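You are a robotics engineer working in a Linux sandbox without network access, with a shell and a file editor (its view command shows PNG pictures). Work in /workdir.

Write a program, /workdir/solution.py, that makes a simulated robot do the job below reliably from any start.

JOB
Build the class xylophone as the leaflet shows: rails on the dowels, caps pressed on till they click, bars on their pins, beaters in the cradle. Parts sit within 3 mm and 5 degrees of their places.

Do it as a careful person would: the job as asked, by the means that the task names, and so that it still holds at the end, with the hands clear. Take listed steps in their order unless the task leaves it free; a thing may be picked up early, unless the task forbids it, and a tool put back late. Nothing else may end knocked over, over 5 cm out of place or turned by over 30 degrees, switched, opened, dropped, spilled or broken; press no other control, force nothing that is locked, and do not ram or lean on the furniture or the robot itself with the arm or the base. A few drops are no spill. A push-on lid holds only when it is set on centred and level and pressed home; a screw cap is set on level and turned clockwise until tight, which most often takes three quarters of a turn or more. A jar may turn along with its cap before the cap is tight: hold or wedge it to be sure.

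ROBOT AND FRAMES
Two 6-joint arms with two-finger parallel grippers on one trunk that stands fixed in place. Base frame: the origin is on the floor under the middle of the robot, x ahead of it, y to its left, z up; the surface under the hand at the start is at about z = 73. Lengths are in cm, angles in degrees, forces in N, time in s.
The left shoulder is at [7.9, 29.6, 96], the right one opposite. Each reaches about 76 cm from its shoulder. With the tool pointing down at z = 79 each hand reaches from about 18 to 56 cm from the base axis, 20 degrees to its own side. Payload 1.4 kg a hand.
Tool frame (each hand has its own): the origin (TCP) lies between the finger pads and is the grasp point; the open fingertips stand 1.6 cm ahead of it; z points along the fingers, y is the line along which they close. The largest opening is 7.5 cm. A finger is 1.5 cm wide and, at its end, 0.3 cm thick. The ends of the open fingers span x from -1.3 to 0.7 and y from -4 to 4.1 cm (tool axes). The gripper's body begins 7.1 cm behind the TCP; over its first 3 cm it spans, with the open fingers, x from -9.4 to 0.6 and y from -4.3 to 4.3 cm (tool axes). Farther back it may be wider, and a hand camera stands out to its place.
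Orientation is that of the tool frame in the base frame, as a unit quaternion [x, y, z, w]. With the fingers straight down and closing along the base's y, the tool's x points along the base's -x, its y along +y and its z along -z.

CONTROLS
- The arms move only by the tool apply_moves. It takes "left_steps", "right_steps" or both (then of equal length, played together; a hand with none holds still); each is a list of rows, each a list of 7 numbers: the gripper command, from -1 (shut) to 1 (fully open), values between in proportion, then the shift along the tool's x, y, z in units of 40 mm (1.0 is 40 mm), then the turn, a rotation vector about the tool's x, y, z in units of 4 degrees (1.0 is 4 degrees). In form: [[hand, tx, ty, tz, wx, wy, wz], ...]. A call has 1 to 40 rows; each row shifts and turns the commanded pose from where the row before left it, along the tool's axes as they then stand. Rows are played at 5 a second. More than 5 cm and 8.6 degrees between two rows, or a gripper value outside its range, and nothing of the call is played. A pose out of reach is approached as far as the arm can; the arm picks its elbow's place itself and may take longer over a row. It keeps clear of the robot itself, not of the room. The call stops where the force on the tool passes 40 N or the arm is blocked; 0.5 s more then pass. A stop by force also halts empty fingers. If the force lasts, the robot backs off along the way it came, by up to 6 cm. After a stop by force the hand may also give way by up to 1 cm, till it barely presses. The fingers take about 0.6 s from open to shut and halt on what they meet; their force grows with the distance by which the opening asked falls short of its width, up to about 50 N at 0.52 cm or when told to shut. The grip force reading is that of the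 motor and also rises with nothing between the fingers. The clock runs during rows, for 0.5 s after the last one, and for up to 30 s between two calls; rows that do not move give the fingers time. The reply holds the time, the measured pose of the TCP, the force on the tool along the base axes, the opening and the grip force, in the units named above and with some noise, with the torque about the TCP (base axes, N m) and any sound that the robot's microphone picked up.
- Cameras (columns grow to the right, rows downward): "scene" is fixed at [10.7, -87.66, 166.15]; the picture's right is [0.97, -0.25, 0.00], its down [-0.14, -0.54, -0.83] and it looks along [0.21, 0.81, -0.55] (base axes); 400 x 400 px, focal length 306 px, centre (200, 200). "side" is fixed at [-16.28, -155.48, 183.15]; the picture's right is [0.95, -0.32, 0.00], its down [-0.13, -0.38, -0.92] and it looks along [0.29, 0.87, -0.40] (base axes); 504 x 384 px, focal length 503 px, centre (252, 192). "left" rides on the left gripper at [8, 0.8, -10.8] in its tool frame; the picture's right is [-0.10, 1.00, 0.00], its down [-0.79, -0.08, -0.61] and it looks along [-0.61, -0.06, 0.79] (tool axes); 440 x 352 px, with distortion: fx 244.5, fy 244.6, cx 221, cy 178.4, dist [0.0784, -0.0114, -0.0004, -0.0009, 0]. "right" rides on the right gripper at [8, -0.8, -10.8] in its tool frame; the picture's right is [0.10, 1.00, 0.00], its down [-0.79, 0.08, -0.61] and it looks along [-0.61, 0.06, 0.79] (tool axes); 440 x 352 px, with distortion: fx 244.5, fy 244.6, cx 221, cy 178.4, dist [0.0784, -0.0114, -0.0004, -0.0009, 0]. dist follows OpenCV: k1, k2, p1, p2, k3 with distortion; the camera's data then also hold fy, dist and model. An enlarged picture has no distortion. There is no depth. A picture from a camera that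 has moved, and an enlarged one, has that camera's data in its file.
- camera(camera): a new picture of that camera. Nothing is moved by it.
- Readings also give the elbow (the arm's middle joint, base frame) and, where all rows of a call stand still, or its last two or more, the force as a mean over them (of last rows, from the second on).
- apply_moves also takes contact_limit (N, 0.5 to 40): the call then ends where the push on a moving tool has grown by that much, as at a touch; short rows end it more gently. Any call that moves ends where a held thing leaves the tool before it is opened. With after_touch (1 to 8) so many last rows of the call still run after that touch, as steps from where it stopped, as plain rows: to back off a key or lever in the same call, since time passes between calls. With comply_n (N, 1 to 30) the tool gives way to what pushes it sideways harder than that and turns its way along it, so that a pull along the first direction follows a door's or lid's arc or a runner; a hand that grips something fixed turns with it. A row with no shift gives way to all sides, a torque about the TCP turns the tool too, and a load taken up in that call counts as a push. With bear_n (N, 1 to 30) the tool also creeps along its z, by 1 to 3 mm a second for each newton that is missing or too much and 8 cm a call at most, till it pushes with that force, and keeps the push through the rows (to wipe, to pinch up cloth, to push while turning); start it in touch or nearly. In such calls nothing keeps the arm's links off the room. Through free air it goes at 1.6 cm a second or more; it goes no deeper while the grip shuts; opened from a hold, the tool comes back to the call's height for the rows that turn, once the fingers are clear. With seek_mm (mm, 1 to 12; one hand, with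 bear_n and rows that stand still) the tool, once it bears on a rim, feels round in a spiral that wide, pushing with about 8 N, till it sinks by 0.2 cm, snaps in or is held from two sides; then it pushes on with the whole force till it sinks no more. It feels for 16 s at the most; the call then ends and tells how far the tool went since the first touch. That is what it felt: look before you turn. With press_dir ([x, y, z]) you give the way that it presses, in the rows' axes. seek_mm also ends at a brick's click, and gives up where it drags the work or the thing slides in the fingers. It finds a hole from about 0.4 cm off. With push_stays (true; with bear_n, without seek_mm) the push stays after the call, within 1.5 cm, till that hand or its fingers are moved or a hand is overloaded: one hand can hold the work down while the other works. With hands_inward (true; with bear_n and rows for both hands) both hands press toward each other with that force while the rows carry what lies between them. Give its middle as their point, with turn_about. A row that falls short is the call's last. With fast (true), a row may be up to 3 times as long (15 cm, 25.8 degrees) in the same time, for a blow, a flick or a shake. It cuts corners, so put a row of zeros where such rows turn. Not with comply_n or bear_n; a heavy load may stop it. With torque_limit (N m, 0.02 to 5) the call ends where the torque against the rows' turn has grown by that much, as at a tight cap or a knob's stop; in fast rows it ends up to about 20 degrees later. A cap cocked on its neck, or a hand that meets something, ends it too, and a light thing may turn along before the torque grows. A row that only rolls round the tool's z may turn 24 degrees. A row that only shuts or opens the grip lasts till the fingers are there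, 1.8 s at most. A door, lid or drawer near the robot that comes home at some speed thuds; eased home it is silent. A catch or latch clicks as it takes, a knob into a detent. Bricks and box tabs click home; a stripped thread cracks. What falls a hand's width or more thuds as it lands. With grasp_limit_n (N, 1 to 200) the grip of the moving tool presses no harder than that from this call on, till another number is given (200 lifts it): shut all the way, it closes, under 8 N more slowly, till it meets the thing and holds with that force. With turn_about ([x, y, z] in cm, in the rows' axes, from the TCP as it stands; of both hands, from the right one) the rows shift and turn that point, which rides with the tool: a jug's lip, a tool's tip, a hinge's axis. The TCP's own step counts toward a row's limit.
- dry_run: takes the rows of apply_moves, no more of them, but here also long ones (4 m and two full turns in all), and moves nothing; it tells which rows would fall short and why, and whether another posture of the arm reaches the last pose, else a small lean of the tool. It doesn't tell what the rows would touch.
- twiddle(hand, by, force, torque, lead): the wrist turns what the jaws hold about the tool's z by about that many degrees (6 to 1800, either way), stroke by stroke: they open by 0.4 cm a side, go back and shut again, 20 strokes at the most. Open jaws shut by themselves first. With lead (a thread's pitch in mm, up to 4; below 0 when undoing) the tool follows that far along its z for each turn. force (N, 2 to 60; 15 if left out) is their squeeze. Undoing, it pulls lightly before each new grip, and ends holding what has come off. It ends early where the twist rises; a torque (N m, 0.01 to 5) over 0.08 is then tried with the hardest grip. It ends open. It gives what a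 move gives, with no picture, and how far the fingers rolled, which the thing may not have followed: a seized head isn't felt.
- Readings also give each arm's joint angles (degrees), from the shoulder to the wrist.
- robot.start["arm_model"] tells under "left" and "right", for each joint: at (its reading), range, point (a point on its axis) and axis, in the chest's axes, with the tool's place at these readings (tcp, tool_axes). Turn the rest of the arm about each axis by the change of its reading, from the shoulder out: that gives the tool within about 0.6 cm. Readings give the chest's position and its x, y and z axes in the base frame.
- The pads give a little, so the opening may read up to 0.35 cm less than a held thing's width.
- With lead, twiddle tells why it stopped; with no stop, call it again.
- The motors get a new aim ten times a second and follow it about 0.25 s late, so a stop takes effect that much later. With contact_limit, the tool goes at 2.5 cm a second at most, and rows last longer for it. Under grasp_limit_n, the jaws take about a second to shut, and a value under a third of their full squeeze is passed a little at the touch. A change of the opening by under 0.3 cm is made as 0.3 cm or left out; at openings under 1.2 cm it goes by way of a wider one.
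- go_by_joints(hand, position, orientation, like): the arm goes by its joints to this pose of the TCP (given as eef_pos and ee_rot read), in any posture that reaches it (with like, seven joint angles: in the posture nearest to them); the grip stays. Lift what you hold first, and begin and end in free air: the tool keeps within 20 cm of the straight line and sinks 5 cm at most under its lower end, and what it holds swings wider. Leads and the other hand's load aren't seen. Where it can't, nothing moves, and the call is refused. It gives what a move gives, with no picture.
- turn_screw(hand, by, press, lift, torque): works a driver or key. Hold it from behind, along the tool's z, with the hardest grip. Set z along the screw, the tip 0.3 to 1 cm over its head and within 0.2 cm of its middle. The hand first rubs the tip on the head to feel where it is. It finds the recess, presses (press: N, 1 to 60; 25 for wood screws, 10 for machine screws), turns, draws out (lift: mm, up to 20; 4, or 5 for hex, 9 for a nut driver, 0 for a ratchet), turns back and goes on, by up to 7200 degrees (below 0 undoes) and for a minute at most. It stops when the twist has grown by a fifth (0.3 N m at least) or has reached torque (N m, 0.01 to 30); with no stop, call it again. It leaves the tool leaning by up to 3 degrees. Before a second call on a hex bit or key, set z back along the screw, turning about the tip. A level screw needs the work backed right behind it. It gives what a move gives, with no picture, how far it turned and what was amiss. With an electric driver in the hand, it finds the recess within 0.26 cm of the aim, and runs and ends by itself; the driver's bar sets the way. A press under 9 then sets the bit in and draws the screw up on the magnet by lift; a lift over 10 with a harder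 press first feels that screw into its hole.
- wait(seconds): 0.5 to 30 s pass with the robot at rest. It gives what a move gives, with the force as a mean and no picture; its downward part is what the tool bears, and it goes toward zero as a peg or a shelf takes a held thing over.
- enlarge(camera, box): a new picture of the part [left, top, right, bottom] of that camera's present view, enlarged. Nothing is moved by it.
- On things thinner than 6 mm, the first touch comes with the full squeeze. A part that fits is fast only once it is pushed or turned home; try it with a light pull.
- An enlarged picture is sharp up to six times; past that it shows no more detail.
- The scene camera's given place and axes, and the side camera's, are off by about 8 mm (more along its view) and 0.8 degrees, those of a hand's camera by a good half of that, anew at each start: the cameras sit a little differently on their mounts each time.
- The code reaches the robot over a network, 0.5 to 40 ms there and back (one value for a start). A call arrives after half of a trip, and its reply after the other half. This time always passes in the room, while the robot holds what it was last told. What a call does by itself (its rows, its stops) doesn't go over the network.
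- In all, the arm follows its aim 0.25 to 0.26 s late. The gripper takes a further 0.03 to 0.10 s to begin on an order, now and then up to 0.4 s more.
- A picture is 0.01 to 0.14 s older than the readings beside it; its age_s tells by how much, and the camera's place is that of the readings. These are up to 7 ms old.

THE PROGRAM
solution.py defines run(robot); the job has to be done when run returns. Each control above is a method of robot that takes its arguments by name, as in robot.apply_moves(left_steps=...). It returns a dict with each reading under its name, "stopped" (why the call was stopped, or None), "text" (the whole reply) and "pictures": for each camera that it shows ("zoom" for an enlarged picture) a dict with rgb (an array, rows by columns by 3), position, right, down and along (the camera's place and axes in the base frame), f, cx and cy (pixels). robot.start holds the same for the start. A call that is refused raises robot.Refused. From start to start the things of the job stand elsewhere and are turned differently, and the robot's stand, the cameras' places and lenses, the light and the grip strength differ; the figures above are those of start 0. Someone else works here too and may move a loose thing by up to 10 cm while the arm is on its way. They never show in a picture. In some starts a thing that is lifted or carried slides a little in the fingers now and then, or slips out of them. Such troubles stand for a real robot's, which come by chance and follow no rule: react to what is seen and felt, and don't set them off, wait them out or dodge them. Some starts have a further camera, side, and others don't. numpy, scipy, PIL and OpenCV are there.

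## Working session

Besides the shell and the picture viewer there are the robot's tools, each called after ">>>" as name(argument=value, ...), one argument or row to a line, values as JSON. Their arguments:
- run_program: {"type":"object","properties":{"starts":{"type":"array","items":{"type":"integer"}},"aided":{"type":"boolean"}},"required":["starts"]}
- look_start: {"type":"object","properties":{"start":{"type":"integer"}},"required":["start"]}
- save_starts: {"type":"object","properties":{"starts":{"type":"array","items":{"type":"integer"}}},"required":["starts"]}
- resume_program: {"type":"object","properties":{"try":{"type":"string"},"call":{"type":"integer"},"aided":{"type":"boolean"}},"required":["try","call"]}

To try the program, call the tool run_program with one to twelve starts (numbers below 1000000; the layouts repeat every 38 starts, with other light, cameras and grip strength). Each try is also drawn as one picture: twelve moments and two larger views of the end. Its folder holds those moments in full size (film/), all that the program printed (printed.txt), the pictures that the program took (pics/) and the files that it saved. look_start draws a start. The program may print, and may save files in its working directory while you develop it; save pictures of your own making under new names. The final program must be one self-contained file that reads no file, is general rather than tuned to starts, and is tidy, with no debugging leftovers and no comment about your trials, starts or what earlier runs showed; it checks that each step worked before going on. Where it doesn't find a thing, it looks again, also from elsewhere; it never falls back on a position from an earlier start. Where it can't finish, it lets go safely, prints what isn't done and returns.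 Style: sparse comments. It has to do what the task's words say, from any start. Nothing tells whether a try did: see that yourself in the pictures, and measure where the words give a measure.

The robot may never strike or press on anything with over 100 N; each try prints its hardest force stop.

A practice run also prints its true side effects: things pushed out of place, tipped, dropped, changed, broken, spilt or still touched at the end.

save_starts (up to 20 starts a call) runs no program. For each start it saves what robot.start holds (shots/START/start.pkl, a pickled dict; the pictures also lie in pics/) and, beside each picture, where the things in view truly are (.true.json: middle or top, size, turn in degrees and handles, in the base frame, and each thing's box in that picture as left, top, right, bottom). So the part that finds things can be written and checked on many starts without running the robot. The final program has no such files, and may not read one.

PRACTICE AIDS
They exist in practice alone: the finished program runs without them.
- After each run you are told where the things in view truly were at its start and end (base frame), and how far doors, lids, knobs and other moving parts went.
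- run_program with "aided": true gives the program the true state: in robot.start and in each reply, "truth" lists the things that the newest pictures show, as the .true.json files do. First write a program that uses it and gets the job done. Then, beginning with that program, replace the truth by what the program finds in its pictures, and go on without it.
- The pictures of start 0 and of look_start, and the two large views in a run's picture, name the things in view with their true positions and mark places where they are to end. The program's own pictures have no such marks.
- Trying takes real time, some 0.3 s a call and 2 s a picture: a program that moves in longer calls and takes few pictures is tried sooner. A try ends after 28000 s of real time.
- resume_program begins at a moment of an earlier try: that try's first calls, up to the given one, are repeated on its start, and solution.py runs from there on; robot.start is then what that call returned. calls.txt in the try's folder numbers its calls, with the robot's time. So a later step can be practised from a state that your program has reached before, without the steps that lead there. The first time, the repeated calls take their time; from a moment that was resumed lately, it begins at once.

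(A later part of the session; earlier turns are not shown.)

```bash
cd /workdir && ls && wc -l src/*.py && cat src/f_plan.py
```

```text
dev
pics
runs
shots
solution.py
src
start0
tmp
  153 src/a_kin.py
  141 src/b_model.py
  281 src/c_vision.py
  253 src/d_arm.py
  279 src/e_kit.py
  157 src/f_plan.py
  269 src/g_eyes.py
  302 src/h_job.py
 1835 total


# ---------------------------------------------------------------- choosing arms, grips and ways

Move = namedtuple("Move", "cost arm grip target")
HOVER = 4.5
OUTERMOST = np.array([(-9.4, 5, -7, 1), (-9.4, -5, -7, 1), (9.7, 3, -9.1, 1), (9.7, -3, -9.1, 1)])


def effort(arm, T):
    """How awkward these tool poses are for the arm, with the lift above them; infinite out of reach."""
    q = arm.cal.joints(np.array([T, T + HOVER * np.outer((0, 0, 1, 0), (0, 0, 0, 1))]))
    least, stretch = slack(arm.side, q).min(0), np.clip(-q[..., 2].min(0) / (30 * DEG) - 1, 0, None)
    lean = np.arccos(np.clip(-T[..., 2, 2], -1, 1))
    height = (T[..., 2, :] @ OUTERMOST.T).min(-1) - TABLE
    cost = (lean / (33 * DEG)) ** 3 + 1.5 * np.clip(1 - least / (15 * DEG), 0, 1) ** 2 + 2 * stretch ** 2
    cost += 0.6 * np.abs(T[..., 2, 0] + 0.2) + 2 * (height < BOARD_THICKNESS + 0.6)
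    return np.where((least > 1.5 * DEG) & (lean < 52 * DEG) & (height > 0.6), cost, np.inf)


def room(relief, poses, widths, spares=(-0.1, 0.1, 0.3, 0.5, 0.8, 1.1, 1.5)):
    """For each tool pose on a part of that width, how far each finger can stand off it; -1 where the hand doesn't fit."""
    free, widths = np.zeros((len(poses), 2, len(spares)), bool), np.broadcast_to(np.round(widths, 2), len(poses))
    for width in set(widths):
        same, ends = widths == width, (FINGER_END + np.outer(np.add(spares, width / 2), Y)[:, None]) * MIRROR[:, None]
        free[same] = relief.gaps(poses[same], ends) > -0.1
        free[same] &= relief.gaps(poses[same], hand_cloud(width + 1, False), 0.5)[:, None, None] > relief.clearance
    return np.r_[-1, spares][np.cumprod(free, -1).sum(-1)]


def hidden(arm, T, point):
    """Whether the point is out of the camera's picture or behind the robot's plate, at these tool poses."""
    back = inv(arm.cal.base(arm.cal.x))
    right, down, ahead = np.moveaxis(inv(T @ arm.eye)[..., :3, :] @ np.r_[point, 1], -1, 0)
    (x, _, z), point = np.moveaxis((back @ T @ arm.eye)[..., :3, 3], -1, 0), apply(back, point) - 1.3 * X
    front, _, top = PLATE.high - point
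    behind = (x - point[0]) * top < front * np.maximum(z - point[2], top)
    return behind | (np.abs(right) > 0.8 * ahead) | (down < -0.6 * ahead)


def takes(relief, arm, part, T, shunned=()):
    """The grips with which the arm can take the part at T; those that were tried before count for less."""
    grips = part.grips(T)
    grips.cost[:] += effort(arm, T @ grips.pose) + 1.5 * hidden(arm, T @ grips.pose, apply(T, part.mark))
    grips.cost[:] += sum(0.5 * np.exp(-((grips.pose - G) ** 2).sum((1, 2)) / 0.1) for other, G in shunned if other is arm)
    grips = grips.only(np.isfinite(grips.cost))
    free = room(relief, T @ grips.pose, grips.width)
    grips.cost[:] += 2 * np.clip(1 - free.min(1) / 1.1, 0, None) ** 2
    return grips._replace(spares=np.clip(free / 2, 0.1, part.spare)).only(free.min(1) > -1)


def best_move(relief, options, targets):
    """The easiest way to one of the targets with one of the arms' grips, or None."""
    moves = []
    for arm, grips in options:
        table = grips.cost + effort(arm, targets[:, None] @ grips.pose)
        t, g = np.unravel_index(np.argsort(table, None)[:min(np.isfinite(table).sum(), 600)], table.shape)
        fitting = room(relief, targets[t] @ grips.pose[g], grips.width[g], [0.1]).min(1) > 0
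        for t, g in zip(t[fitting][:1], g[fitting]):
            moves.append(Move(table[t, g], arm, grips.only(g), targets[t]))
    return min(moves, key=lambda move: move.cost, default=None)


def reach_costs(options, spots):
    """For each spot, the least effort of one of the arms' grips there, with that grip's own cost."""
    best = np.full(len(spots), np.inf)
    for arm, grips in options:
        grips = grips.only(np.argsort(grips.cost)[:min(np.isfinite(grips.cost).sum(), 160)])
        best = np.minimum(best, (grips.cost + effort(arm, spots[:, None] @ grips.pose)).min(1, initial=np.inf))
    return best


def plan(kit, arms, part, targets, shunned=()):
    """The next move toward one of the targets: there at once, or to a spot on the board where the part lies better.

    Where it will stay as it is set down, a further move has to lead on from there.
    """
    relief, best, goals = Relief(kit.obstacles(part), 0.3 * kit.leeway), None, targets
    options = [(arm, takes(relief, arm, part, part.T, shunned)) for arm in arms]
    if part.T[2, 2] > 0.5:
        best = best_move(relief, [(arm, grips.only(grips.square)) for arm, grips in options], targets)
    for level, rests in enumerate(part.rests):
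        if level and part.upright(part.T) or best and (level > 1 or best.cost < 3.5):
            break
        stays, spots, ranks = part.level(rests[0]), [], []
        for rest in rests:
            spots.append(kit.spots(part, rest))
            ranks.append(reach_costs(options, spots[-1]))
            if stays:
                grips = part.grips(rest)
                ends = [grips._replace(cost=grips.cost + effort(arm, goals[:, None] @ grips.pose).min(0)) for arm in arms]
                ranks[-1] += reach_costs(zip(arms, ends), spots[-1])
        spots = np.vstack(spots)
        ranks = np.hstack(ranks) + 0.01 * np.linalg.norm(spots[:, :3, 3] - part.T[:3, 3], axis=1)
        for k in np.argsort(ranks)[:min(np.isfinite(ranks).sum(), 25)]:
            if best and ranks[k] + 2 >= best.cost:
                break
            first, cost = best_move(relief, options, spots[k][None]), 2 if stays else 4
            if first and stays:
                second = best_move(relief, [(arm, takes(relief, arm, part, spots[k])) for arm in arms], goals)
                cost += second.cost if second else np.inf
            if first and first.cost + cost < (best.cost if best else np.inf):
                best = first._replace(cost=first.cost + cost)
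        goals = np.vstack([goals, np.random.default_rng(0).permutation(spots)[:60]])
    return best


def nearest_spot(kit, arm):
    """Where the arm can most easily set down what it holds: level if it can, else at its present tilt."""
    part, relief = arm.holds, Relief(kit.obstacles(arm.holds))
    for lift, rest in itertools.product((0, 0.5, 1.2), (part.rests[0][0], part.lying(arm.T @ inv(arm.grip)))):
        spots = pose(Z * lift) @ kit.spots(part, rest)
        costs = effort(arm, spots @ arm.grip) + 0.03 * np.linalg.norm(spots[:, :3, 3] - arm.T[:3, 3], axis=1)
        spots = spots[np.argsort(costs)[:np.isfinite(costs).sum()]]
        for spot in spots[room(relief, spots @ arm.grip, arm.gap, [0.5]).min(1) > 0]:
            return spot
    raise Trouble(f"there is no room to set the {part.name} down")


def view(arm, point, height):
    """A tool pose that high over the point from which the camera sees it past the fingers; None if out of reach."""
    bearing = np.arctan2(point[1] - 30 * arm.side, point[0] - 6)
    angles = np.array(list(itertools.product(np.arange(-75, 76, 15), np.arange(-35, 41, 5)))) * DEG
    poses = np.array([tool((0, 0, point[2] + height), yaw, pitch) for yaw, pitch in angles])
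    cameras = poses @ arm.eye
    rays = cameras[:, :3, :3] @ (0, -0.25, 1)
    poses[:, :2, 3] = (point - cameras[:, :3, 3] + rays * (cameras[:, 2, 3:] - point[2]) / rays[:, 2:])[:, :2]
    cost = np.abs(angles - (0.3 * bearing, 0)) @ (0.4, 1)
    cost += sum(hidden(arm, poses, point - X * back) for back in (0, 3, 6))
    cost[arm.slack(poses) < 5 * DEG] = np.inf
    return poses[cost.argmin()] if np.isfinite(cost).any() else None


def route(kit, arm, goal):
    """Tool poses from here to the goal: up, across as low as is safe, and down."""
    start, part = arm.T, arm.holds
    cloud, relief = hand_cloud(round(max(arm.gap, arm.opening), 1))[::2], Relief(kit.obstacles(part))
    if part:
        cloud = np.vstack([cloud, apply(inv(arm.grip), part.cloud)])
    least = min(arm.slack(start), arm.slack(goal), 1 * DEG) - 0.5 * DEG
    for height in np.arange(min(start[2, 3], goal[2, 3]), 104, 1.5):
        up, down = arm.ascent(start, height), arm.ascent(goal, height)[::-1]
        a, b = up[-1], down[0]
        qa, qb = arm.cal.joints(np.array([a, b]))
        length = np.linalg.norm(b[:3, 3] - a[:3, 3])
        rows = max(length / 3.5, np.abs(qb - qa).max() / (6.5 * DEG)) / (0.5 if part else 0.7)
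        shares = 0.5 - 0.5 * np.cos(np.linspace(0, np.pi, int(rows) + 2))
        arc = np.array([arm.cal.tool(q) for q in qa + np.outer(shares, qb - qa)])
        chord = a[:3, 3] + np.outer(shares, b[:3, 3] - a[:3, 3])
        for bulge in ((0, 0, 0), (1, 1, 0), (1, 1, 1)):
            across = arc.copy()
            across[:, :3, 3] = chord + bulge * (arc[:, :3, 3] - chord)
            path, lowest = up[1:] + list(across) + down[1:], (cloud @ across[:, 2, :3].T + across[:, 2, 3]).min()
            if lowest > kit.T[2, 3] + 2.6 and relief.gaps(across, cloud, 1.3).min() > 1.3:
                if arm.slack(np.array(path)).min() > least:
                    return path
    raise Trouble("no free way for the arm")
```

```bash
cd /workdir && cat src/b_model.py src/e_kit.py
```

```text
# ---------------------------------------------------------------- the kit's shapes
# Each part's origin is the middle of its underside. The box's x runs from its cradle to its far wall.

BARS = ("red", "orange", "yellow", "green", "teal", "blue", "purple", "pink")
COLOURS = dict(
    wood=(228, 203, 152), box=(94, 56, 17), table=(152, 157, 152), felt=(161, 25, 29), brass=(175, 135, 80),
    black=(33, 28, 19), red=(200, 42, 27), orange=(248, 140, 40), yellow=(220, 180, 17), green=(52, 168, 84),
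    teal=(22, 148, 144), blue=(42, 108, 205), purple=(102, 58, 156), pink=(250, 135, 178), hand=(38, 30, 17),
    paper=(200, 200, 195))
# The range of hue, and the least saturation and brightness.
HUES = dict(red=(-12, 14, 0.55, 0.3), orange=(18, 35, 0.45, 0.7), yellow=(42, 58, 0.55, 0.5),
            green=(105, 155, 0.3, 0.25), teal=(162, 198, 0.35, 0.25), blue=(203, 240, 0.3, 0.25),
            purple=(250, 295, 0.3, 0.25), pink=(315, 350, 0.15, 0.5), wood=(25, 55, 0.2, 0.55))


class Solid:
    """A convex solid: its planes, and points along its edges with the two faces that meet there."""

    def __init__(self, corners, colour, shade=1.0):
        corners = np.asarray(corners, float)
        hull = ConvexHull(corners)
        _, first, face = np.unique(hull.equations.round(4) + 0.0, axis=0, return_index=True, return_inverse=True)
        self.planes, face = hull.equations[first], face.ravel()
        self.corners, self.colour, self.rgb = corners, colour, shade * np.array(COLOURS[colour], float)
        self.low, self.high = corners.min(0), corners.max(0)
        self.middle = (self.low + self.high) / 2
        self.radius = np.linalg.norm(corners - self.middle, axis=1).max()
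        rows = []
        for i, k in itertools.product(range(len(face)), range(3)):
            j = hull.neighbors[i, k]
            if j > i and face[j] != face[i]:
                a, b = corners[np.delete(hull.simplices[i], k)]
                length = np.linalg.norm(b - a)
                n = int(np.ceil(length / 0.12))
                along = a + (np.arange(n)[:, None] + 0.5) / n * (b - a)
                rest = np.r_[(b - a) / n, self.planes[face[i], :3], self.planes[face[j], :3]]
                rows.append(np.c_[along, np.tile(rest, (n, 1))])
        self.edges = np.vstack(rows).reshape(-1, 4, 3)


def block(xs, ys, zs, colour):
    return Solid(list(itertools.product(xs, ys, zs)), colour)


def turned(x, y, profile, colour, shade=1.0, sides=16):
    """A solid of revolution about an upright axis; profile lists (radius, z)."""
    a = np.arange(sides) * 2 * np.pi / sides
    return Solid(np.vstack([np.c_[x + r * np.cos(a), y + r * np.sin(a), z + 0 * a] for r, z in profile]), colour, shade)


def hole(x, y, z, radius, colour):
    return turned(x, y, [(radius, z - 0.01), (radius, z + 0.004)], colour, 0.35)


def lengthwise(profile, colour):
    return Solid(turned(0, 0, profile, colour).corners[:, [2, 0, 1]], colour)


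WALL_TOP, DOWEL_TOP, RAIL_TOP, FELT_TOP, PIN_TOP, BAR_TOP, CAP_TOP = 4.0, 6.2, 1.15, 1.42, 3.07, 1.1, 1.6
BOARD_THICKNESS, BAR_PITCH, PIN_PITCH, RAIL_HOLE, MIDDLE = 1.2, 3.2, 3.21, 15.72, 4.24
DOWELS = [(MIDDLE + row * (4.015 + end * 0.972), end * 15.695) for row in (1, -1) for end in (1, -1)]
NOTCHES, CRADLE_AXIS, REST_Y, REST_AXIS = (-5.98, -9.18), 2.65, 40.2, 1.9
PLATE = block((-15, 17.2), (-48, 48), (83, 86.5), "hand")


def box_shape():
    solids = [block((-10.8, 10.8), (-16.75, 16.75), (0, 0.75), "box")]
    solids += [block(xs, (-14.7, 14.7), (0.75, WALL_TOP), "box") for xs in ((-2.35, -1.85), (10.3, 10.8))]
    solids += [turned(x, y, [(0.4, WALL_TOP), (0.4, 6.0), (0.27, DOWEL_TOP)], "wood") for x, y in DOWELS]
    for end in (1, -1):
        solids.append(block((-2.35, 10.8), (14.7 * end, 16.75 * end), (0.75, WALL_TOP), "box"))
        ys = (7.1 * end, 7.9 * end)
        solids.append(block((-10.68, -4.48), ys, (0.75, 2.1), "box"))
        for a, b, c, d in ((-10.68, -10.68, -10.08, -9.88), (-8.48, -8.28, -6.88, -6.68), (-5.28, -5.08, -4.48, -4.48)):
            profile = ((a, 2.1), (a, 2.7), (b, 3.1), (c, 3.1), (d, 2.7), (d, 2.1))
            solids.append(Solid([(x, y, z) for x, z in profile for y in ys], "box"))
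    return solids


def board_shape():
    solids = [block((-20.8, 12.2), (-42.5, 42.5), (-BOARD_THICKNESS, 0), "wood")]
    for i, j in itertools.product((1, -1), repeat=2):
        solids += [block((7.1 * i, 7.9 * i), (y * j, (y + 0.6) * j), (0, 2.4), "wood") for y in (38.9, 40.9)]
        solids.append(block((7.1 * i, 7.9 * i), (39.5 * j, 40.9 * j), (0, 1.35), "wood"))
    return solids


@functools.lru_cache
def surroundings(leeway):
    """The table, and the space behind the board in which the leaflet stands."""
    leaflet = [(x + lean * z, side * (21 + leeway), z) for x, lean in ((16.5 - leeway, 0.36), (40, 0))
               for side in (1, -1) for z in (-BOARD_THICKNESS, 32)]
    return [block((-60, 60), (-90, 90), (-5, -BOARD_THICKNESS), "table"), Solid(leaflet, "paper")]


def rail_shape():
    solids = [block((-16.75, 16.75), (-0.9, 0.9), (0, RAIL_TOP), "wood"),
              block((-12.98, 12.98), (-0.57, 0.57), (RAIL_TOP, FELT_TOP), "felt")]
    solids += [hole(end * RAIL_HOLE, 0, RAIL_TOP, 0.47, "wood") for end in (1, -1)]
    pin = [(0.19, FELT_TOP), (0.19, 2.75), (0.1, PIN_TOP)]
    return solids + [turned((i - 3.5) * PIN_PITCH, 0, pin, "brass", sides=12) for i in range(8)]


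def bar_length(i):
    return 17 - 5 * i / 7


def bar_shape(i):
    half = bar_length(i) / 2
    return [block((-half, half), (-1.24, 1.24), (0, BAR_TOP), BARS[i])] + [
        hole(end * 0.553 * half, 0, z, 0.3, BARS[i]) for end in (1, -1) for z in (BAR_TOP, 0.006)]


def cap_shape():
    return [turned(0, 0, [(0.78, 0), (0.78, 1.28), (0.52, CAP_TOP)], "black", sides=24), hole(0, 0, 0.006, 0.4, "black")]


def beater_shape():
    ball = [(1.2 * np.sin(a), 9.9 - 1.2 * np.cos(a)) for a in np.linspace(0.3, np.pi - 0.15, 10)]
    return [lengthwise([(0.55, -9.4), (0.55, 9.0)], "wood"), lengthwise(ball, "red")]


def fingertips(gap):
    """The two finger ends, in the tool's axes."""
    corners = np.array([(0.58, 0, 1.6), (0.58, 0.27, 1.6), (-0.62, 0, 1.6), (-0.62, 0.1, 1.6),
                        (0.56, 0, -1.1), (0.56, 0.77, -1.1), (-2.65, 0, -1.1), (-2.65, 0.1, -1.1)])
    return [Solid((corners + (0, gap / 2, 0)) * (1, side, 1), "black") for side in (1, -1)]


@functools.lru_cache
def hand_shade(gap, tips=True):
    """What the hand hides from its camera, with a margin."""
    solids = [block((-9.4, 1.0), (-7, 7), (-12, -5.4), "hand")]
    for side in (1, -1):
        sections = [(-1.0, 0.65, -2.7, 0.87), (-7.0, 0.85, -7.0, 3.5)]
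        for a, b in ([(1.7, 0.68, -0.72, 0.37), sections[0]], sections)[not tips:]:
            solids.append(Solid([(x, side * (gap / 2 + y), z) for z, near, far, thick in (a, b)
                                 for x in (near, far) for y in (-0.08, thick)], "hand"))
    return solids


# ---------------------------------------------------------------- the parts and where they are

TABLE = 73.0
PITCHES = np.arange(-50, 51, 5) * DEG
PAD = 1.25


def spins(axis, degrees):
    return np.array([pose(R=rot(axis * a * DEG)) for a in degrees])


def stances(poses, *degrees):
    """Poses, each with how far a part may be rolled, tipped and turned from it."""
    return [(T, degrees) for T in poses]


class Grips(namedtuple("Grips", "pose width square cost spares")):
    """One grip or many: the tool's pose in the part's axes, the width pinched, whether the pads lie flat on the part,
    what speaks against it, and how far each finger stands off before it shuts."""

    def only(self, which):
        return Grips(*(column[which] for column in self))


class Part:
    """A part: T is its pose (None while unknown), mark its plainest spot and patch the size of what shows in its colour.

    ups are its own directions that can point up on a flat top, and stances the turns from which it is looked for.
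    rests are the ways to let it go on a flat top, the most useful first.
    pinches lists where the fingers may close on it: middle, axis, width, how far past they reach, and a cost;
    spare is how far each stands off it before.
    guide is the height over its place at which it meets its pins or dowels; keys are the points that meet them.
    """

    def __init__(self, kind):
        self.kind, self.T, self.last, self.hint, self.fitted = kind, None, None, (0.5, None), False
        self.turns, self.rolls, self.colour, self.spare = spins(Z, (0, 180)), None, "red", 0.75
        if kind == "rail":
            self.shape, self.keys, self.mark = rail_shape(), np.outer((1, -1), X * RAIL_HOLE), Z * RAIL_TOP / 2
            self.pinches = [(np.array([i * PIN_PITCH, 0, 2.3]), X, PIN_PITCH + 0.38, 0.6, cost)
                            for i, cost in ((0, 0.5), (1, 0.1), (-1, 0.1), (2, 0.2), (-2, 0.2))]
            self.guide, self.patch, self.spare = DOWEL_TOP - WALL_TOP, (33.5, 1.14), 0.5
            self.ups = spins(X, (0, 90, -90, 115, -115, 135, -135))[:, 2, :3]
            self.stances = stances(spins(X, (0, 90, -90)), 0, 0, 2) + stances(spins(X, (30, -30, 120, -120)), 20, 4, 2)
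            rests = [spins(X, (20, -20, 35, -35)), spins(X, (90, -90)), spins(X, (100, -100))]
        elif kind == "cap":
            self.shape, self.keys, self.mark = cap_shape(), np.zeros((1, 3)), Z * CAP_TOP / 2
            self.turns, self.rolls = spins(Z, range(0, 360, 15)), Z
            self.pinches = [(apply(T, (x, 0, z)), T[:3, 1], 1.56, 0.55, cost) for T in self.turns[:12]
                            for x, z, cost in ((0, 0.85, 0), (0.25, 1.25, 1.5), (-0.25, 1.25, 1.5))]
            self.pinches.append((self.mark, Z, CAP_TOP, 0.45, 0.5))
            self.guide, self.patch, self.colour = DOWEL_TOP - WALL_TOP - RAIL_TOP, (1.56, 1.56), "black"
            self.ups = [Z, X, -X, -Z]
            self.stances = stances(spins(Y, (0, 180)), 0, 0, 0) + stances(spins(Z, range(0, 360, 90)) @ spins(Y, [90]), 0, 0, 25)
            rests = [spins(Y, (angle, -angle)) for angle in (20, 90, 112)] + [spins(Y, [180])]
        elif kind == "beater":
            self.shape, self.keys, self.mark = beater_shape(), np.outer((1, -1), X * 7.5), X * 9.9
            self.turns, self.rolls = spins(X, (0, 10, -10, 20, -20)), X
            self.pinches = [(X * x, Y, 1.1, 0.62, 0.03 * abs(x - 2)) for x in (2, -1, -4, 5)]
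            self.guide, self.patch = 1.0, (2.4, 2.4)
            self.ups, rests = [Z, rot(Y * 1.9 * DEG) @ Z], []
            self.stances = stances(spins(Z, range(0, 360, 40)), 0, 8, 14)
        else:
            length = bar_length(BARS.index(kind))
            self.shape, self.keys = bar_shape(BARS.index(kind)), np.outer((1, -1), X * 0.553 * length / 2)
            self.mark = Z * BAR_TOP / 2
            self.pinches = [(self.mark + X * x, axis, width, 0.25, 0.25 * abs(x))
                            for x in (0, 2, -2, 4.5, -4.5) for axis, width in ((Y, 2.48), (Z, BAR_TOP))]
            self.guide, self.patch, self.colour = PIN_TOP - FELT_TOP, (length, 2.48), kind
            self.ups = [Z, Y, -Y, -Z]
            self.stances = stances(spins(X, (0, 90)), 0, 0, 3) + stances(spins(X, (20, -20, 60, -60)), 14, 14, 3)
            rests = [spins(X, (25, -25, 50, -50)), spins(Y, (80, -80)), spins(X, (90, -90)), spins(X, [180])]
        self.shades = [self.colour] + ["felt"] * (self.colour == "red")
        self.name = kind + " bar" if kind in BARS else kind
        points = np.vstack([s.edges[:, 0] for s in self.shape])
        self.cloud = points[np.unique(np.rint(points / 0.5), axis=0, return_index=True)[1]]
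        self.soles = self.cloud[self.cloud[:, 2] < 1.45]
        if kind == "cap":
            self.soles = self.mark + 0.79 * np.r_[np.eye(3), -np.eye(3)]
        self.rests = [np.array([self.lying(T) for T in way]) for way in [spins(Y, [-1.9 * (kind == "beater")])] + rests]

    @property
    def firm(self):
        return self.fitted and self.kind in ("rail", "cap")

    def lose(self, near=None):
        self.last = self.T[:3, 3] if near is None else near
        self.T, self.hint, self.fitted = None, (0.5, None), False

    def misses(self, T, target):
        """How far its keys are, when it is at T, from theirs at the target."""
        return apply(T, self.keys) - apply(target, self.keys)

    def seated(self, target):
        return (np.abs(self.misses(self.T, target)) < (0.35, 0.22 if self.kind == "beater" else 0.35, 0.45)).all()

    def about(self, T, turn):
        """T turned about the part's mark, in its own axes."""
        return T @ pose(self.mark) @ pose(R=rot(turn)) @ pose(-self.mark)

    def lying(self, T):
        """The pose with T's tilt that it gets when it is tipped over its lowest point on a flat top."""
        R = rot(-Z * np.arctan2(-T[0, 1], T[1, 1]) if self.kind == "cap" else -Z * yaw_of(T) * (T[2, 0] ** 2 < 0.9)) @ T[:3, :3]
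        lowest = self.cloud[(self.cloud @ R[2]).argmin()]
        return pose(lowest * (1, 1, 0) - R @ lowest, R)

    def tilt(self, T):
        """The turn, in its own axes, that would lay it as on a flat top."""
        return np.cross(max(self.ups, key=lambda up: up @ T[2, :3]), T[2, :3])

    def level(self, T):
        return np.linalg.norm(self.tilt(T)) < 3 * DEG

    def upright(self, T):
        return self.level(T) and T[2, 2] > 0.9

    def unsteady(self, relief, poses):
        """What speaks against it lying at these poses: a half that hangs in the air, or points sunk in something."""
        soles = self.soles[::1 + len(self.soles) // 70]
        gaps = relief.gaps(poses, soles[:, None], 0.1)
        air = np.maximum(*(gaps[:, (soles[:, 0] - 0.4 * self.mark[0]) * half > -0.6].min(1) for half in (1, -1)))
        sunk = np.clip(-gaps - 0.15, 0, 1.5)
        return 0.1 * (np.clip(air - 0.15, 0, 2) + sunk.max(1)) + 0.3 * sunk.mean(1)

    def unrolled(self, T):
        """T with a round part's y laid level."""
        if self.kind == "beater":
            return self.about(T, -X * np.arctan2(T[2, 1], T[2, 2]))
        return self.about(T, Z * np.arctan2(T[2, 1], T[2, 0])) if self.kind == "cap" and abs(T[2, 2]) < 0.99 else T

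    def doubt(self, T):
        """How far off a pose at which it was seen may be."""
        turn = 8 if self.kind == "cap" else 3
        return spread((0.3, 0.3, 0.08), (0.5, 0.5, turn)) if self.level(T) else spread(0.2, (4, turn, turn), T)

    def askew(self, up):
        """Level pinches that meet it at two edges: aslant on a cap that lies on its side, or across a rolled part."""
        if self.kind == "cap":
            angles = [a for a in range(15, 180, 15) if a != 90 and abs(up[2]) < 0.3]
            return [(self.mark, rot(up * a * DEG) @ Z, 2.1, 0.45, 2) for a in angles]
        if self.kind == "beater" or min(abs(up[1:])) < 0.26 and (self.kind != "rail" or up[2] > 0.5):
            return []
        y = unit(np.cross(up, X))
        corners = np.vstack([s.corners for s in self.shape[:2]]) - self.mark
        across, heights = corners @ y, corners @ unit(up - up[0] * X)
        depth = -min(heights[side * across > (side * across).max() - 0.1].max() for side in (1, -1))
        middle = self.mark + y * (across.max() + across.min()) / 2
        return [(middle + X * i * PIN_PITCH, y, np.ptp(across), np.clip(depth + 0.25, 0.25, 0.9), 1 + 0.3 * abs(i))
                for i in (0, 1, -1)]

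    def grips(self, T):
        """The grips that pinch it when it lies at T."""
        grips, up = [], T[2, :3]
        pinches = self.pinches + self.askew(up)
        for (k, (middle, axis, width, depth, cost)), sign in itertools.product(enumerate(pinches), (1, -1)):
            if abs(axis @ up) < 0.3:
                y = sign * axis
                down = unit((up @ y) * y - up)
                for pitch in PITCHES:
                    z = rot(-y * pitch) @ down
                    pad = middle - down * (0.35 * np.cos(pitch) + 0.6 * abs(np.sin(pitch)) - depth)
                    grip = pose(pad - PAD * z, np.c_[np.cross(y, z), y, z])
                    if self.kind != "rail" or (apply(grip, FINGER_END)[:, 2].min() > 1.3 if axis is X else abs(z[0]) < 0.3):
                        grips.append((grip, width, k < len(self.pinches), cost + 2 * abs(axis @ up), (0.1, 0.1)))
        return Grips(*map(np.array, zip(*grips or [(T, 1, False, np.inf, (0, 0))])))


def finger_cloud(backs):
    """Points on a finger, so far back from its end, with its pad at y = 0."""
    points = []
    for back in backs:
        far, thick = -0.65 - 0.75 * back, max(0.3 + 0.18 * back, 0.46 * back - 0.5)
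        for share in np.linspace(0, 1, 5 + int(1.5 * back)):
            points += [(0.62 + share * (far - 0.7), y, 1.6 - back) for y in (0, thick * (1 - 0.7 * share))]
    return np.array(points)


FINGER_END, MIRROR = finger_cloud(np.r_[0:3:0.4]), np.array([[(1, 1, 1)], [(1, -1, 1)]])


@functools.lru_cache
def hand_cloud(gap, ends=True):
    """Points on the fingers, the gripper's body and its camera, in the tool's axes."""
    fingers = (finger_cloud(np.r_[0 if ends else 3:9:0.75]) + Y * gap / 2) * MIRROR
    body = itertools.product(np.linspace(-9.4, 1, 8), np.linspace(-5, 5, 7), (-7, -11, -16))
    camera = np.array(list(itertools.product((-2.4, -0.8, 0.8, 2.4), (-3, -1.5, 0, 1.5, 3), (0.3, -2.6))))
    return np.vstack([*fingers, list(body), camera @ rot(-Y * 38 * DEG).T + (8, 0, -10.8)])


class Relief:
    """How high a scene reaches over each spot of the table; the hand is to pass it by the clearance."""

    CELL, CORNER, SIZE = 0.1, np.array([5, -75]), np.array([950, 1500])

    def __init__(self, scene, clearance=0.6):
        self.tops, self.clearance = {0: np.zeros(self.SIZE, np.float32)}, clearance
        for solid, T in ((solid, T) for solids, T in scene for solid in solids):
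            cells = self.cells(apply(T, solid.corners))
            area = tuple(map(slice, cells.min(0), cells.max(0) + 1))
            x, y = (index * self.CELL + corner for index, corner in zip(np.ogrid[area], self.CORNER))
            top, bottom = np.inf, -np.inf
            for a, b, c, d in solid.planes @ inv(T):
                height = (a * x + d + b * y).astype(np.float32) / np.float32(-c if abs(c) > 1e-6 else -1e-6)
                top, bottom = (np.minimum(top, height), bottom) if c > -1e-6 else (top, np.maximum(bottom, height))
            self.tops[0][area] = np.maximum(self.tops[0][area], np.where(top > bottom, top, 0))

    def cells(self, points):
        return np.clip(np.rint((points[..., :2] - self.CORNER) / self.CELL).astype(int), 0, self.SIZE - 1)

    def gaps(self, poses, points, margin=0):
        """For each pose, how far these points stay over all that lies within the margin around them."""
        if margin not in self.tops:
            self.tops[margin] = cv2.dilate(self.tops[0], np.ones((2 * round(margin / self.CELL) + 1,) * 2))
        P = points.reshape(-1, 3) @ np.swapaxes(poses[..., :3, :3], -1, -2) + poses[..., None, :3, 3]
        gaps = P[..., 2] - self.tops[margin][tuple(np.moveaxis(self.cells(P), -1, 0))]
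        return gaps.reshape(poses.shape[:-2] + points.shape[:-1]).min(-1)


class Kit:
    """The box on its board (T), and the parts. leeway scales the margins that are kept from what stands around."""

    def __init__(self):
        self.T, self.box, self.board, self.leeway = None, box_shape(), board_shape(), 2
        self.parts = [Part(kind) for kind in ("rail",) * 2 + ("cap",) * 4 + BARS + ("beater",) * 2]

    def steps(self):
        """The leaflet's steps, in order: the kind of part and its place in the box's axes."""
        for a, b in (DOWELS[:2], DOWELS[2:]):
            yield "rail", flat((a[0] + b[0]) / 2, 0, WALL_TOP, np.arctan2(a[1] - b[1], a[0] - b[0]))
        for x, y in DOWELS:
            yield "cap", flat(x, y, WALL_TOP + RAIL_TOP)
        for i, colour in enumerate(BARS):
            yield colour, flat(MIDDLE, (3.5 - i) * BAR_PITCH, WALL_TOP + FELT_TOP)
        for x in NOTCHES:
            yield "beater", flat(x, 0, CRADLE_AXIS, -90 * DEG)

    def landmarks(self):
        """What stands firmly enough to tell where a camera is."""
        return [(self.box + self.board, self.T)] + [(p.shape, p.T) for p in self.parts if p.firm]

    def others(self, *but):
        return [(p.shape, p.T) for p in self.parts if p.T is not None and not p.firm and p not in but]

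    def obstacles(self, but=None):
        return self.landmarks() + self.others(but) + [(surroundings(self.leeway), self.T)]

    def likely(self, part, T, eye):
        """What a rough pose seen from eye may stand for: the part lying level on something, or leaning on something."""
        relief, tilt, poses = Relief(self.obstacles(part)), part.tilt(T), []
        if np.linalg.norm(tilt) < 20 * DEG:
            level, slides = part.about(T, tilt), np.arange(-2, 2, 0.03)
            slid = np.array([shifted(level, unit(apply(T, part.mark) - eye) * slide) for slide in slides])
            gaps = np.abs(relief.gaps(slid, part.soles)) + part.unsteady(relief, slid)
            if gaps.min() < 0.12:
                poses.append(slid[(gaps + 0.03 * np.abs(slides)).argmin()])
        ground = apply(T, part.cloud)[:, 2] - relief.gaps(T, part.cloud[:, None], 0.3)
        return poses + [T] * bool(np.ptp(ground) > 0.3 and not (poses and part.level(T)))

    def rests(self, part, point):
        """A beater's pose on the board's rest, if its head is about at that point."""
        poses = [self.T @ flat(0, side * REST_Y, REST_AXIS) for side in (1, -1)] * (part.kind == "beater")
        return [T for T in poses if np.linalg.norm((apply(T, part.mark) - point)[:2]) < 3.5]

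    def spots(self, part, rest):
        """Poses at which the part can be let go at this tilt: on the bare board, or a rail across the box."""
        grid = itertools.product(np.arange(-17, 8, 3), np.arange(-33, 34, 3), np.arange(-180, 180, 30) * DEG)
        spots, cloud = np.array([flat(x, y, 0, yaw) for x, y, yaw in grid]), part.cloud[::5]
        points = np.einsum("nij,kj->nki", spots[:, :2, :3], np.r_[cloud, apply(rest, cloud)]) + spots[:, None, :2, 3]
        edge = 0.8 if part.kind == "rail" else 2.0
        free = (np.abs(points - (-4.3, 0)) < (16.5 - edge, 38 - edge)).all((1, 2))
        free &= (np.abs(points) > (12.3, 18.3)).any(2).all(1)
        spots, points = spots[free], points[free]
        others = [apply(inv(self.T) @ p.T, p.cloud)[:, :2] for p in self.parts if p.T is not None and p is not part]
        spots = spots[cKDTree(np.vstack(others + [(0, 0)])).query(points, distance_upper_bound=2)[0].min(1) > 1.5]
        if part.kind == "rail":
            spots = np.vstack([spots, flat(MIDDLE, 0, WALL_TOP, 90 * DEG) @ part.turns])
        return self.T @ spots @ rest
```

```bash
cd /workdir && cat src/h_job.py
```

```text
# ---------------------------------------------------------------- the job

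class Job:
    def __init__(self, robot):
        self.kit = Kit()
        self.eyes = Eyes(self.kit)
        self.arms = [Arm(robot, "left"), Arm(robot, "right")]
        self.shunned = []

    def home(self, arm):
        return tool((26, 47 * arm.side, 95), 40 * DEG * arm.side, 10 * DEG)

    def park(self, arm):
        if np.linalg.norm(arm.T[:3, 3] - self.home(arm)[:3, 3]) > 8:
            arm.run(route(self.kit, arm, self.home(arm)))

    def find_bearings(self, arm):
        """Finds how the arm's camera sits, and then where the box is."""
        found = []
        for T in [self.home(arm)] + [tool((x, y * arm.side, 95), 0, 5 * DEG) for x, y in ((30, 35), (30, 25), (38, 42))]:
            arm.swing(T)
            found.append(self.eyes.find_camera(arm))
            if found[-1][0] > 0.8:
                break
        arm.eye = max(found, key=lambda f: f[0])[1]
        for x, y in ((30, 8), (34, 20), (34, -4), (40, 10), (30, 32)):
            arm.swing(tool((x, y * arm.side, 97), 0, 5 * DEG))
            if self.eyes.find_box(arm):
                return
        raise Trouble("the box isn't seen")

    def travel(self, arm, goal, opening=0):
        self.park(self.arms[arm is self.arms[0]])
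        if 0 < opening < arm.opening:
            arm.fingers(opening)
        arm.run(route(self.kit, arm, goal))
        if opening > arm.opening:
            arm.fingers(opening)
        arm.anchor()

    def camera_over(self, point, height):
        """Brings a camera over the point; returns its arm, or None if it doesn't get there."""
        arm = self.arms[int(point[1] < self.kit.T[1, 3])]
        goal = view(arm, point, height)
        if goal is not None:
            with contextlib.suppress(Trouble):
                self.travel(arm, goal, 7.5)
                return arm
        return None

    def look_at(self, point, height=19, least=0.78):
        arm = self.camera_over(point, height)
        if arm:
            self.eyes.scan(arm, self.eyes.look(arm), least)

    def look_for(self, part, height, aside=0, around=True):
        arm = self.camera_over(apply(part.T, part.mark) + aside, height)
        return arm is not None and self.eyes.see_lying(arm, part, around)

    def read_letters(self, part):
        """Looks at a bar that stands on its edge from both sides, to tell its top from its underside."""
        for side in (1, -1):
            if part.kind in BARS and part.T is not None and abs(part.T[2, 1]) > 0.7:
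                self.look_for(part, 14, side * 11 * unit(part.T[:3, 2] * (1, 1, 0)))

    def survey(self):
        for arm in self.arms:
            arm.swing(self.home(arm))
        for arm in self.arms:
            self.find_bearings(arm)
            for x, y in ((-16, 8), (-15, 30), (9, 35)):
                self.look_at(apply(self.kit.T, (x, y * arm.side, 0)))
            self.park(arm)

    def search(self, parts):
        """Looks all over till these parts are found: first where one was last, and in the end from closer by."""
        grid = [(19, 32), (5, 48), (-17, 46), (-22, 26), (-23, 6), (-6, 8), (6, 8), (-4, 28)]
        points = [apply(self.kit.T, (x, y * side, 0)) for x, y in grid for side in (-1, 1)]
        last = [np.r_[p.last[:2], self.kit.T[2, 3]] for p in parts if p.T is None and p.last is not None][:1]
        if last:
            points = last + sorted(points, key=lambda point: np.linalg.norm(point - last[0]))
        for height, least in ((19, 0.72), (13, 0.6)):
            for point in points:
                if any(p.T is None for p in parts):
                    self.look_at(point, height, least)
            for part in parts:
                if part.T is None and part.hint[1] is not None:
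                    part.T = T = part.hint[1]
                    if not self.look_for(part, 17):
                        part.lose(T[:3, 3])
        for part in parts:
            part.last = None

    def find_again(self, arm, part, around=True):
        """Looks at the part that the arm has come for; it may have been moved meanwhile."""
        before = part.T
        if not self.eyes.see_lying(arm, part, around) and around:
            part.lose(before[:3, 3])
            raise Trouble(f"the {part.name} isn't where it was")
        part.T = min(part.T @ part.turns, key=lambda T: np.linalg.norm(diff(T, before)[3:]))
        if np.linalg.norm(diff(part.T, before) * (1, 1, 1, 10, 10, 10)) > 1.2:
            raise Trouble(f"the {part.name} has moved")

    def pick(self, part, arm, grip):
        mark, approach = apply(part.T, part.mark), grip.pose @ pose(Y * (grip.spares[0] - grip.spares[1]) / 2)
        hover = shifted(part.T @ approach, Z * HOVER)
        outlook = view(arm, mark, 15) if hidden(arm, hover, mark) else None
        self.travel(arm, hover if outlook is None else outlook, grip.width + grip.spares.sum())
        self.find_again(arm, part)
        if outlook is not None:
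            self.travel(arm, shifted(part.T @ approach, Z * HOVER))
            self.eyes.look(arm)
        self.shunned.append((part, arm, grip.pose))
        for _ in range(3):
            arm.line(shifted(part.T @ approach, Z * 1.8), 0.7)
            if not arm.lower(part.T @ approach):
                raise Trouble(f"the fingers don't get down around the {part.name}")
            self.find_again(arm, part, around=False)
            if np.linalg.norm(apply(arm.T, Z * PAD) - apply(part.T @ approach, Z * PAD)) < 0.45:
                break
        held = inv(part.T) @ arm.T
        held = held @ pose(Y * apply(inv(held) @ grip.pose, Z * PAD)[1])
        arm.fingers(0)
        if not (grip.width - 0.45 if grip.square else 0.6) < arm.gap < grip.width + 0.2:
            part.lose()
            raise Trouble(f"the fingers didn't close on the {part.name}")
        arm.holds, arm.grip, arm.width = part, held, arm.gap
        arm.rise(2.5)

    def offset(self, arm, target):
        return arm.holds.misses(arm.T @ inv(arm.grip), target)

    def check_hold(self, arm, target):
        """A cap can't be made out against the box's dark inside, so its width between the fingers has to do."""
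        if not (abs(arm.gap - arm.width) < 0.3 and (self.eyes.see_held(arm, target) or arm.holds.kind == "cap")):
            raise Trouble(f"the {arm.holds.name} isn't seen between the fingers")
        if arm.slack(target @ arm.grip) < 0:
            raise Trouble(f"the {arm.holds.name} has slid in the fingers")

    def sink(self, arm, target, guide):
        """Lets the held part down onto its pins or dowels and leans on it lightly; tells whether it slid over them."""
        def height():
            return self.offset(arm, target)[:, 2].mean()

        arm.lower(shifted(target @ arm.grip, Z * (guide - 0.5)), free=False)
        for force in (3, 6):
            if height() > guide - 0.4:
                arm.bear(-Z * force)
        return height() < guide - 0.4

    def lower_onto(self, arm, target):
        """Brings the held part down over its pins or dowels, as far as it goes freely."""
        guide = arm.holds.guide
        self.check_hold(arm, target)
        if np.abs(self.offset(arm, shifted(target, Z * (guide + 2)))).max() > 0.8:
            arm.line(shifted(target @ arm.grip, Z * (guide + 2)), 0.7)
        for aside in [(0, 0, 0)] * 3 + [rot(Z * a * DEG) @ X * 0.15 for a in (0, 180, 90, 270)]:
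            aim = shifted(target, aside)
            arm.lower(shifted(aim @ arm.grip, Z * (guide + 0.6)))
            self.check_hold(arm, target)
            if self.sink(arm, aim, guide):
                arm.lower(target @ arm.grip, free=False)
                self.check_hold(arm, target)
                miss = np.abs(self.offset(arm, target))
                if miss[:, :2].max() < 0.45 and miss[:, 2].max() < 0.8:
                    return
            arm.rise(guide + 1.5 - self.offset(arm, target)[:, 2].min())
        raise Trouble(f"the {arm.holds.name} doesn't go on")

    def press(self, arm):
        """Presses down harder and harder till it clicks, or the hand begins to tip."""
        start = arm.T
        with contextlib.suppress(Trouble):
            for force in (10, 16, 21, 25, 29, 33, 37, 41):
                if not arm.clicked and np.linalg.norm(diff(arm.T, start)[3:]) < 5 * DEG:
                    arm.bear(-Z * force)
        arm.bear(-Z * 0)

    def let_go(self, arm):
        """Opens and rises; a hand that leans sideways first draws its lower finger out from under the part."""
        arm.holds = None
        arm.fingers(arm.gap + 0.5)
        if abs(arm.T[2, 1]) > 0.3:
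            arm.line(arm.T @ pose(-Z * 2.5), 0.7)
        arm.rise(HOVER)

    def put_on(self, arm, target):
        part, arm.clicked = arm.holds, False
        self.travel(arm, shifted(target @ arm.grip, Z * (part.guide + 2)))
        self.lower_onto(arm, target)
        if part.kind == "cap":
            self.press(arm)
        part.T = target
        self.let_go(arm)
        if part.kind == "cap":
            fitted = arm.clicked
        else:
            relief = Relief(self.kit.obstacles())
            arm.fingers(next((w for w in (6, 4.5, 3) if relief.gaps(arm.T, hand_cloud(w), 0.5) > 0.5), arm.opening))
            fitted = self.eyes.see_lying(arm, part) and part.seated(target)
        if not fitted:
            raise Trouble(f"the {part.name} isn't seated")
        part.T, part.fitted = target, True

    def set_down(self, arm, spot):
        part = arm.holds
        self.travel(arm, shifted(spot @ arm.grip, Z * HOVER))
        seen = self.eyes.see_held(arm, spot)
        arm.line(shifted(spot @ arm.grip, Z * 1.2), 0.7)
        arm.lower(shifted(spot @ arm.grip, -Z * 0.1), free=False)
        part.T = spot
        if not (seen and part.upright(spot)):
            part.lose()
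        self.let_go(arm)

    def recover(self, arm):
        """Gets the hand empty and clear again after a step that went wrong."""
        for _ in range(3):
            with contextlib.suppress(Trouble):
                if arm.holds:
                    arm.fingers(0)
                    if arm.gap < 0.5:
                        arm.holds.lose(arm.T[:3, 3])
                        arm.holds = None
                if arm.holds:
                    self.set_down(arm, nearest_spot(self.kit, arm))
                elif arm.T[2, 3] < self.kit.T[2, 3] + 11:
                    arm.fingers(max(arm.opening, arm.gap + 0.5))
                    arm.rise(HOVER)
                return
        raise Trouble(f"the {arm.hand} arm doesn't get clear")

    def choose(self, kind, targets):
        """The part of this kind that is easiest to bring to the targets, and its next move."""
        parts = [p for p in self.kit.parts if p.kind == kind and not p.fitted]
        for leeway in (2, 1, 0):
            self.kit.leeway = leeway
            self.search(parts + [p for p in self.kit.parts if p.last is not None])
            self.read_letters(parts[0])
            known = [p for p in parts if p.T is not None]
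            if not known:
                raise Trouble(f"the {parts[0].name} isn't found")
            there = [p for p in known if (np.abs(apply(inv(self.kit.T), p.T[:3, 3])[:2]) < (11, 17)).all()]
            moves = [(p, plan(self.kit, self.arms, p, targets, [s[1:] for s in self.shunned if s[0] is p]))
                     for p in there or known]
            if any(move for _, move in moves):
                return min((m for m in moves if m[1]), key=lambda m: m[1].cost)
            for part in there or known:
                part.lose()
        raise Trouble(f"the {parts[0].name} can't be taken where it lies")

    def fit(self, kind, place):
        targets = self.kit.T @ place @ Part(kind).turns
        self.shunned = []
        for _ in range(16):
            part, move = self.choose(kind, targets)
            try:
                self.pick(part, move.arm, move.grip)
                if any(np.allclose(move.target, T) for T in targets):
                    self.put_on(move.arm, move.target)
                    return part
                self.set_down(move.arm, move.target)
            except Trouble:
                self.recover(move.arm)
        raise Trouble(f"the {part.name} doesn't get to its place")

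    def stays(self, part):
        """Looks at a fitted part once more; if two views both have it off its place, it counts as loose again."""
        target = part.T
        for height in (15, 18):
            part.T = target
            if self.look_for(part, height, around=False) and part.seated(target):
                part.T = target
                return True
        part.fitted = False
        return False

    def build(self):
        self.survey()
        self.search(self.kit.parts)
        for part, place in [(self.fit(kind, place), place) for kind, place in self.kit.steps()]:
            if not (part.firm or self.stays(part)):
                self.fit(part.kind, place)

    def finish(self):
        for arm in self.arms:
            with contextlib.suppress(Trouble):
                if self.kit.T is not None:
                    self.recover(arm)
                    self.park(arm)


def run(robot):
    job = Job(robot)
    try:
        job.build()
    except Exception as trouble:
        left = ", ".join(part.name for part in job.kit.parts if not part.fitted)
        print(f"Not finished: {trouble}. Still to be fitted: {left}.")
    job.finish()
```

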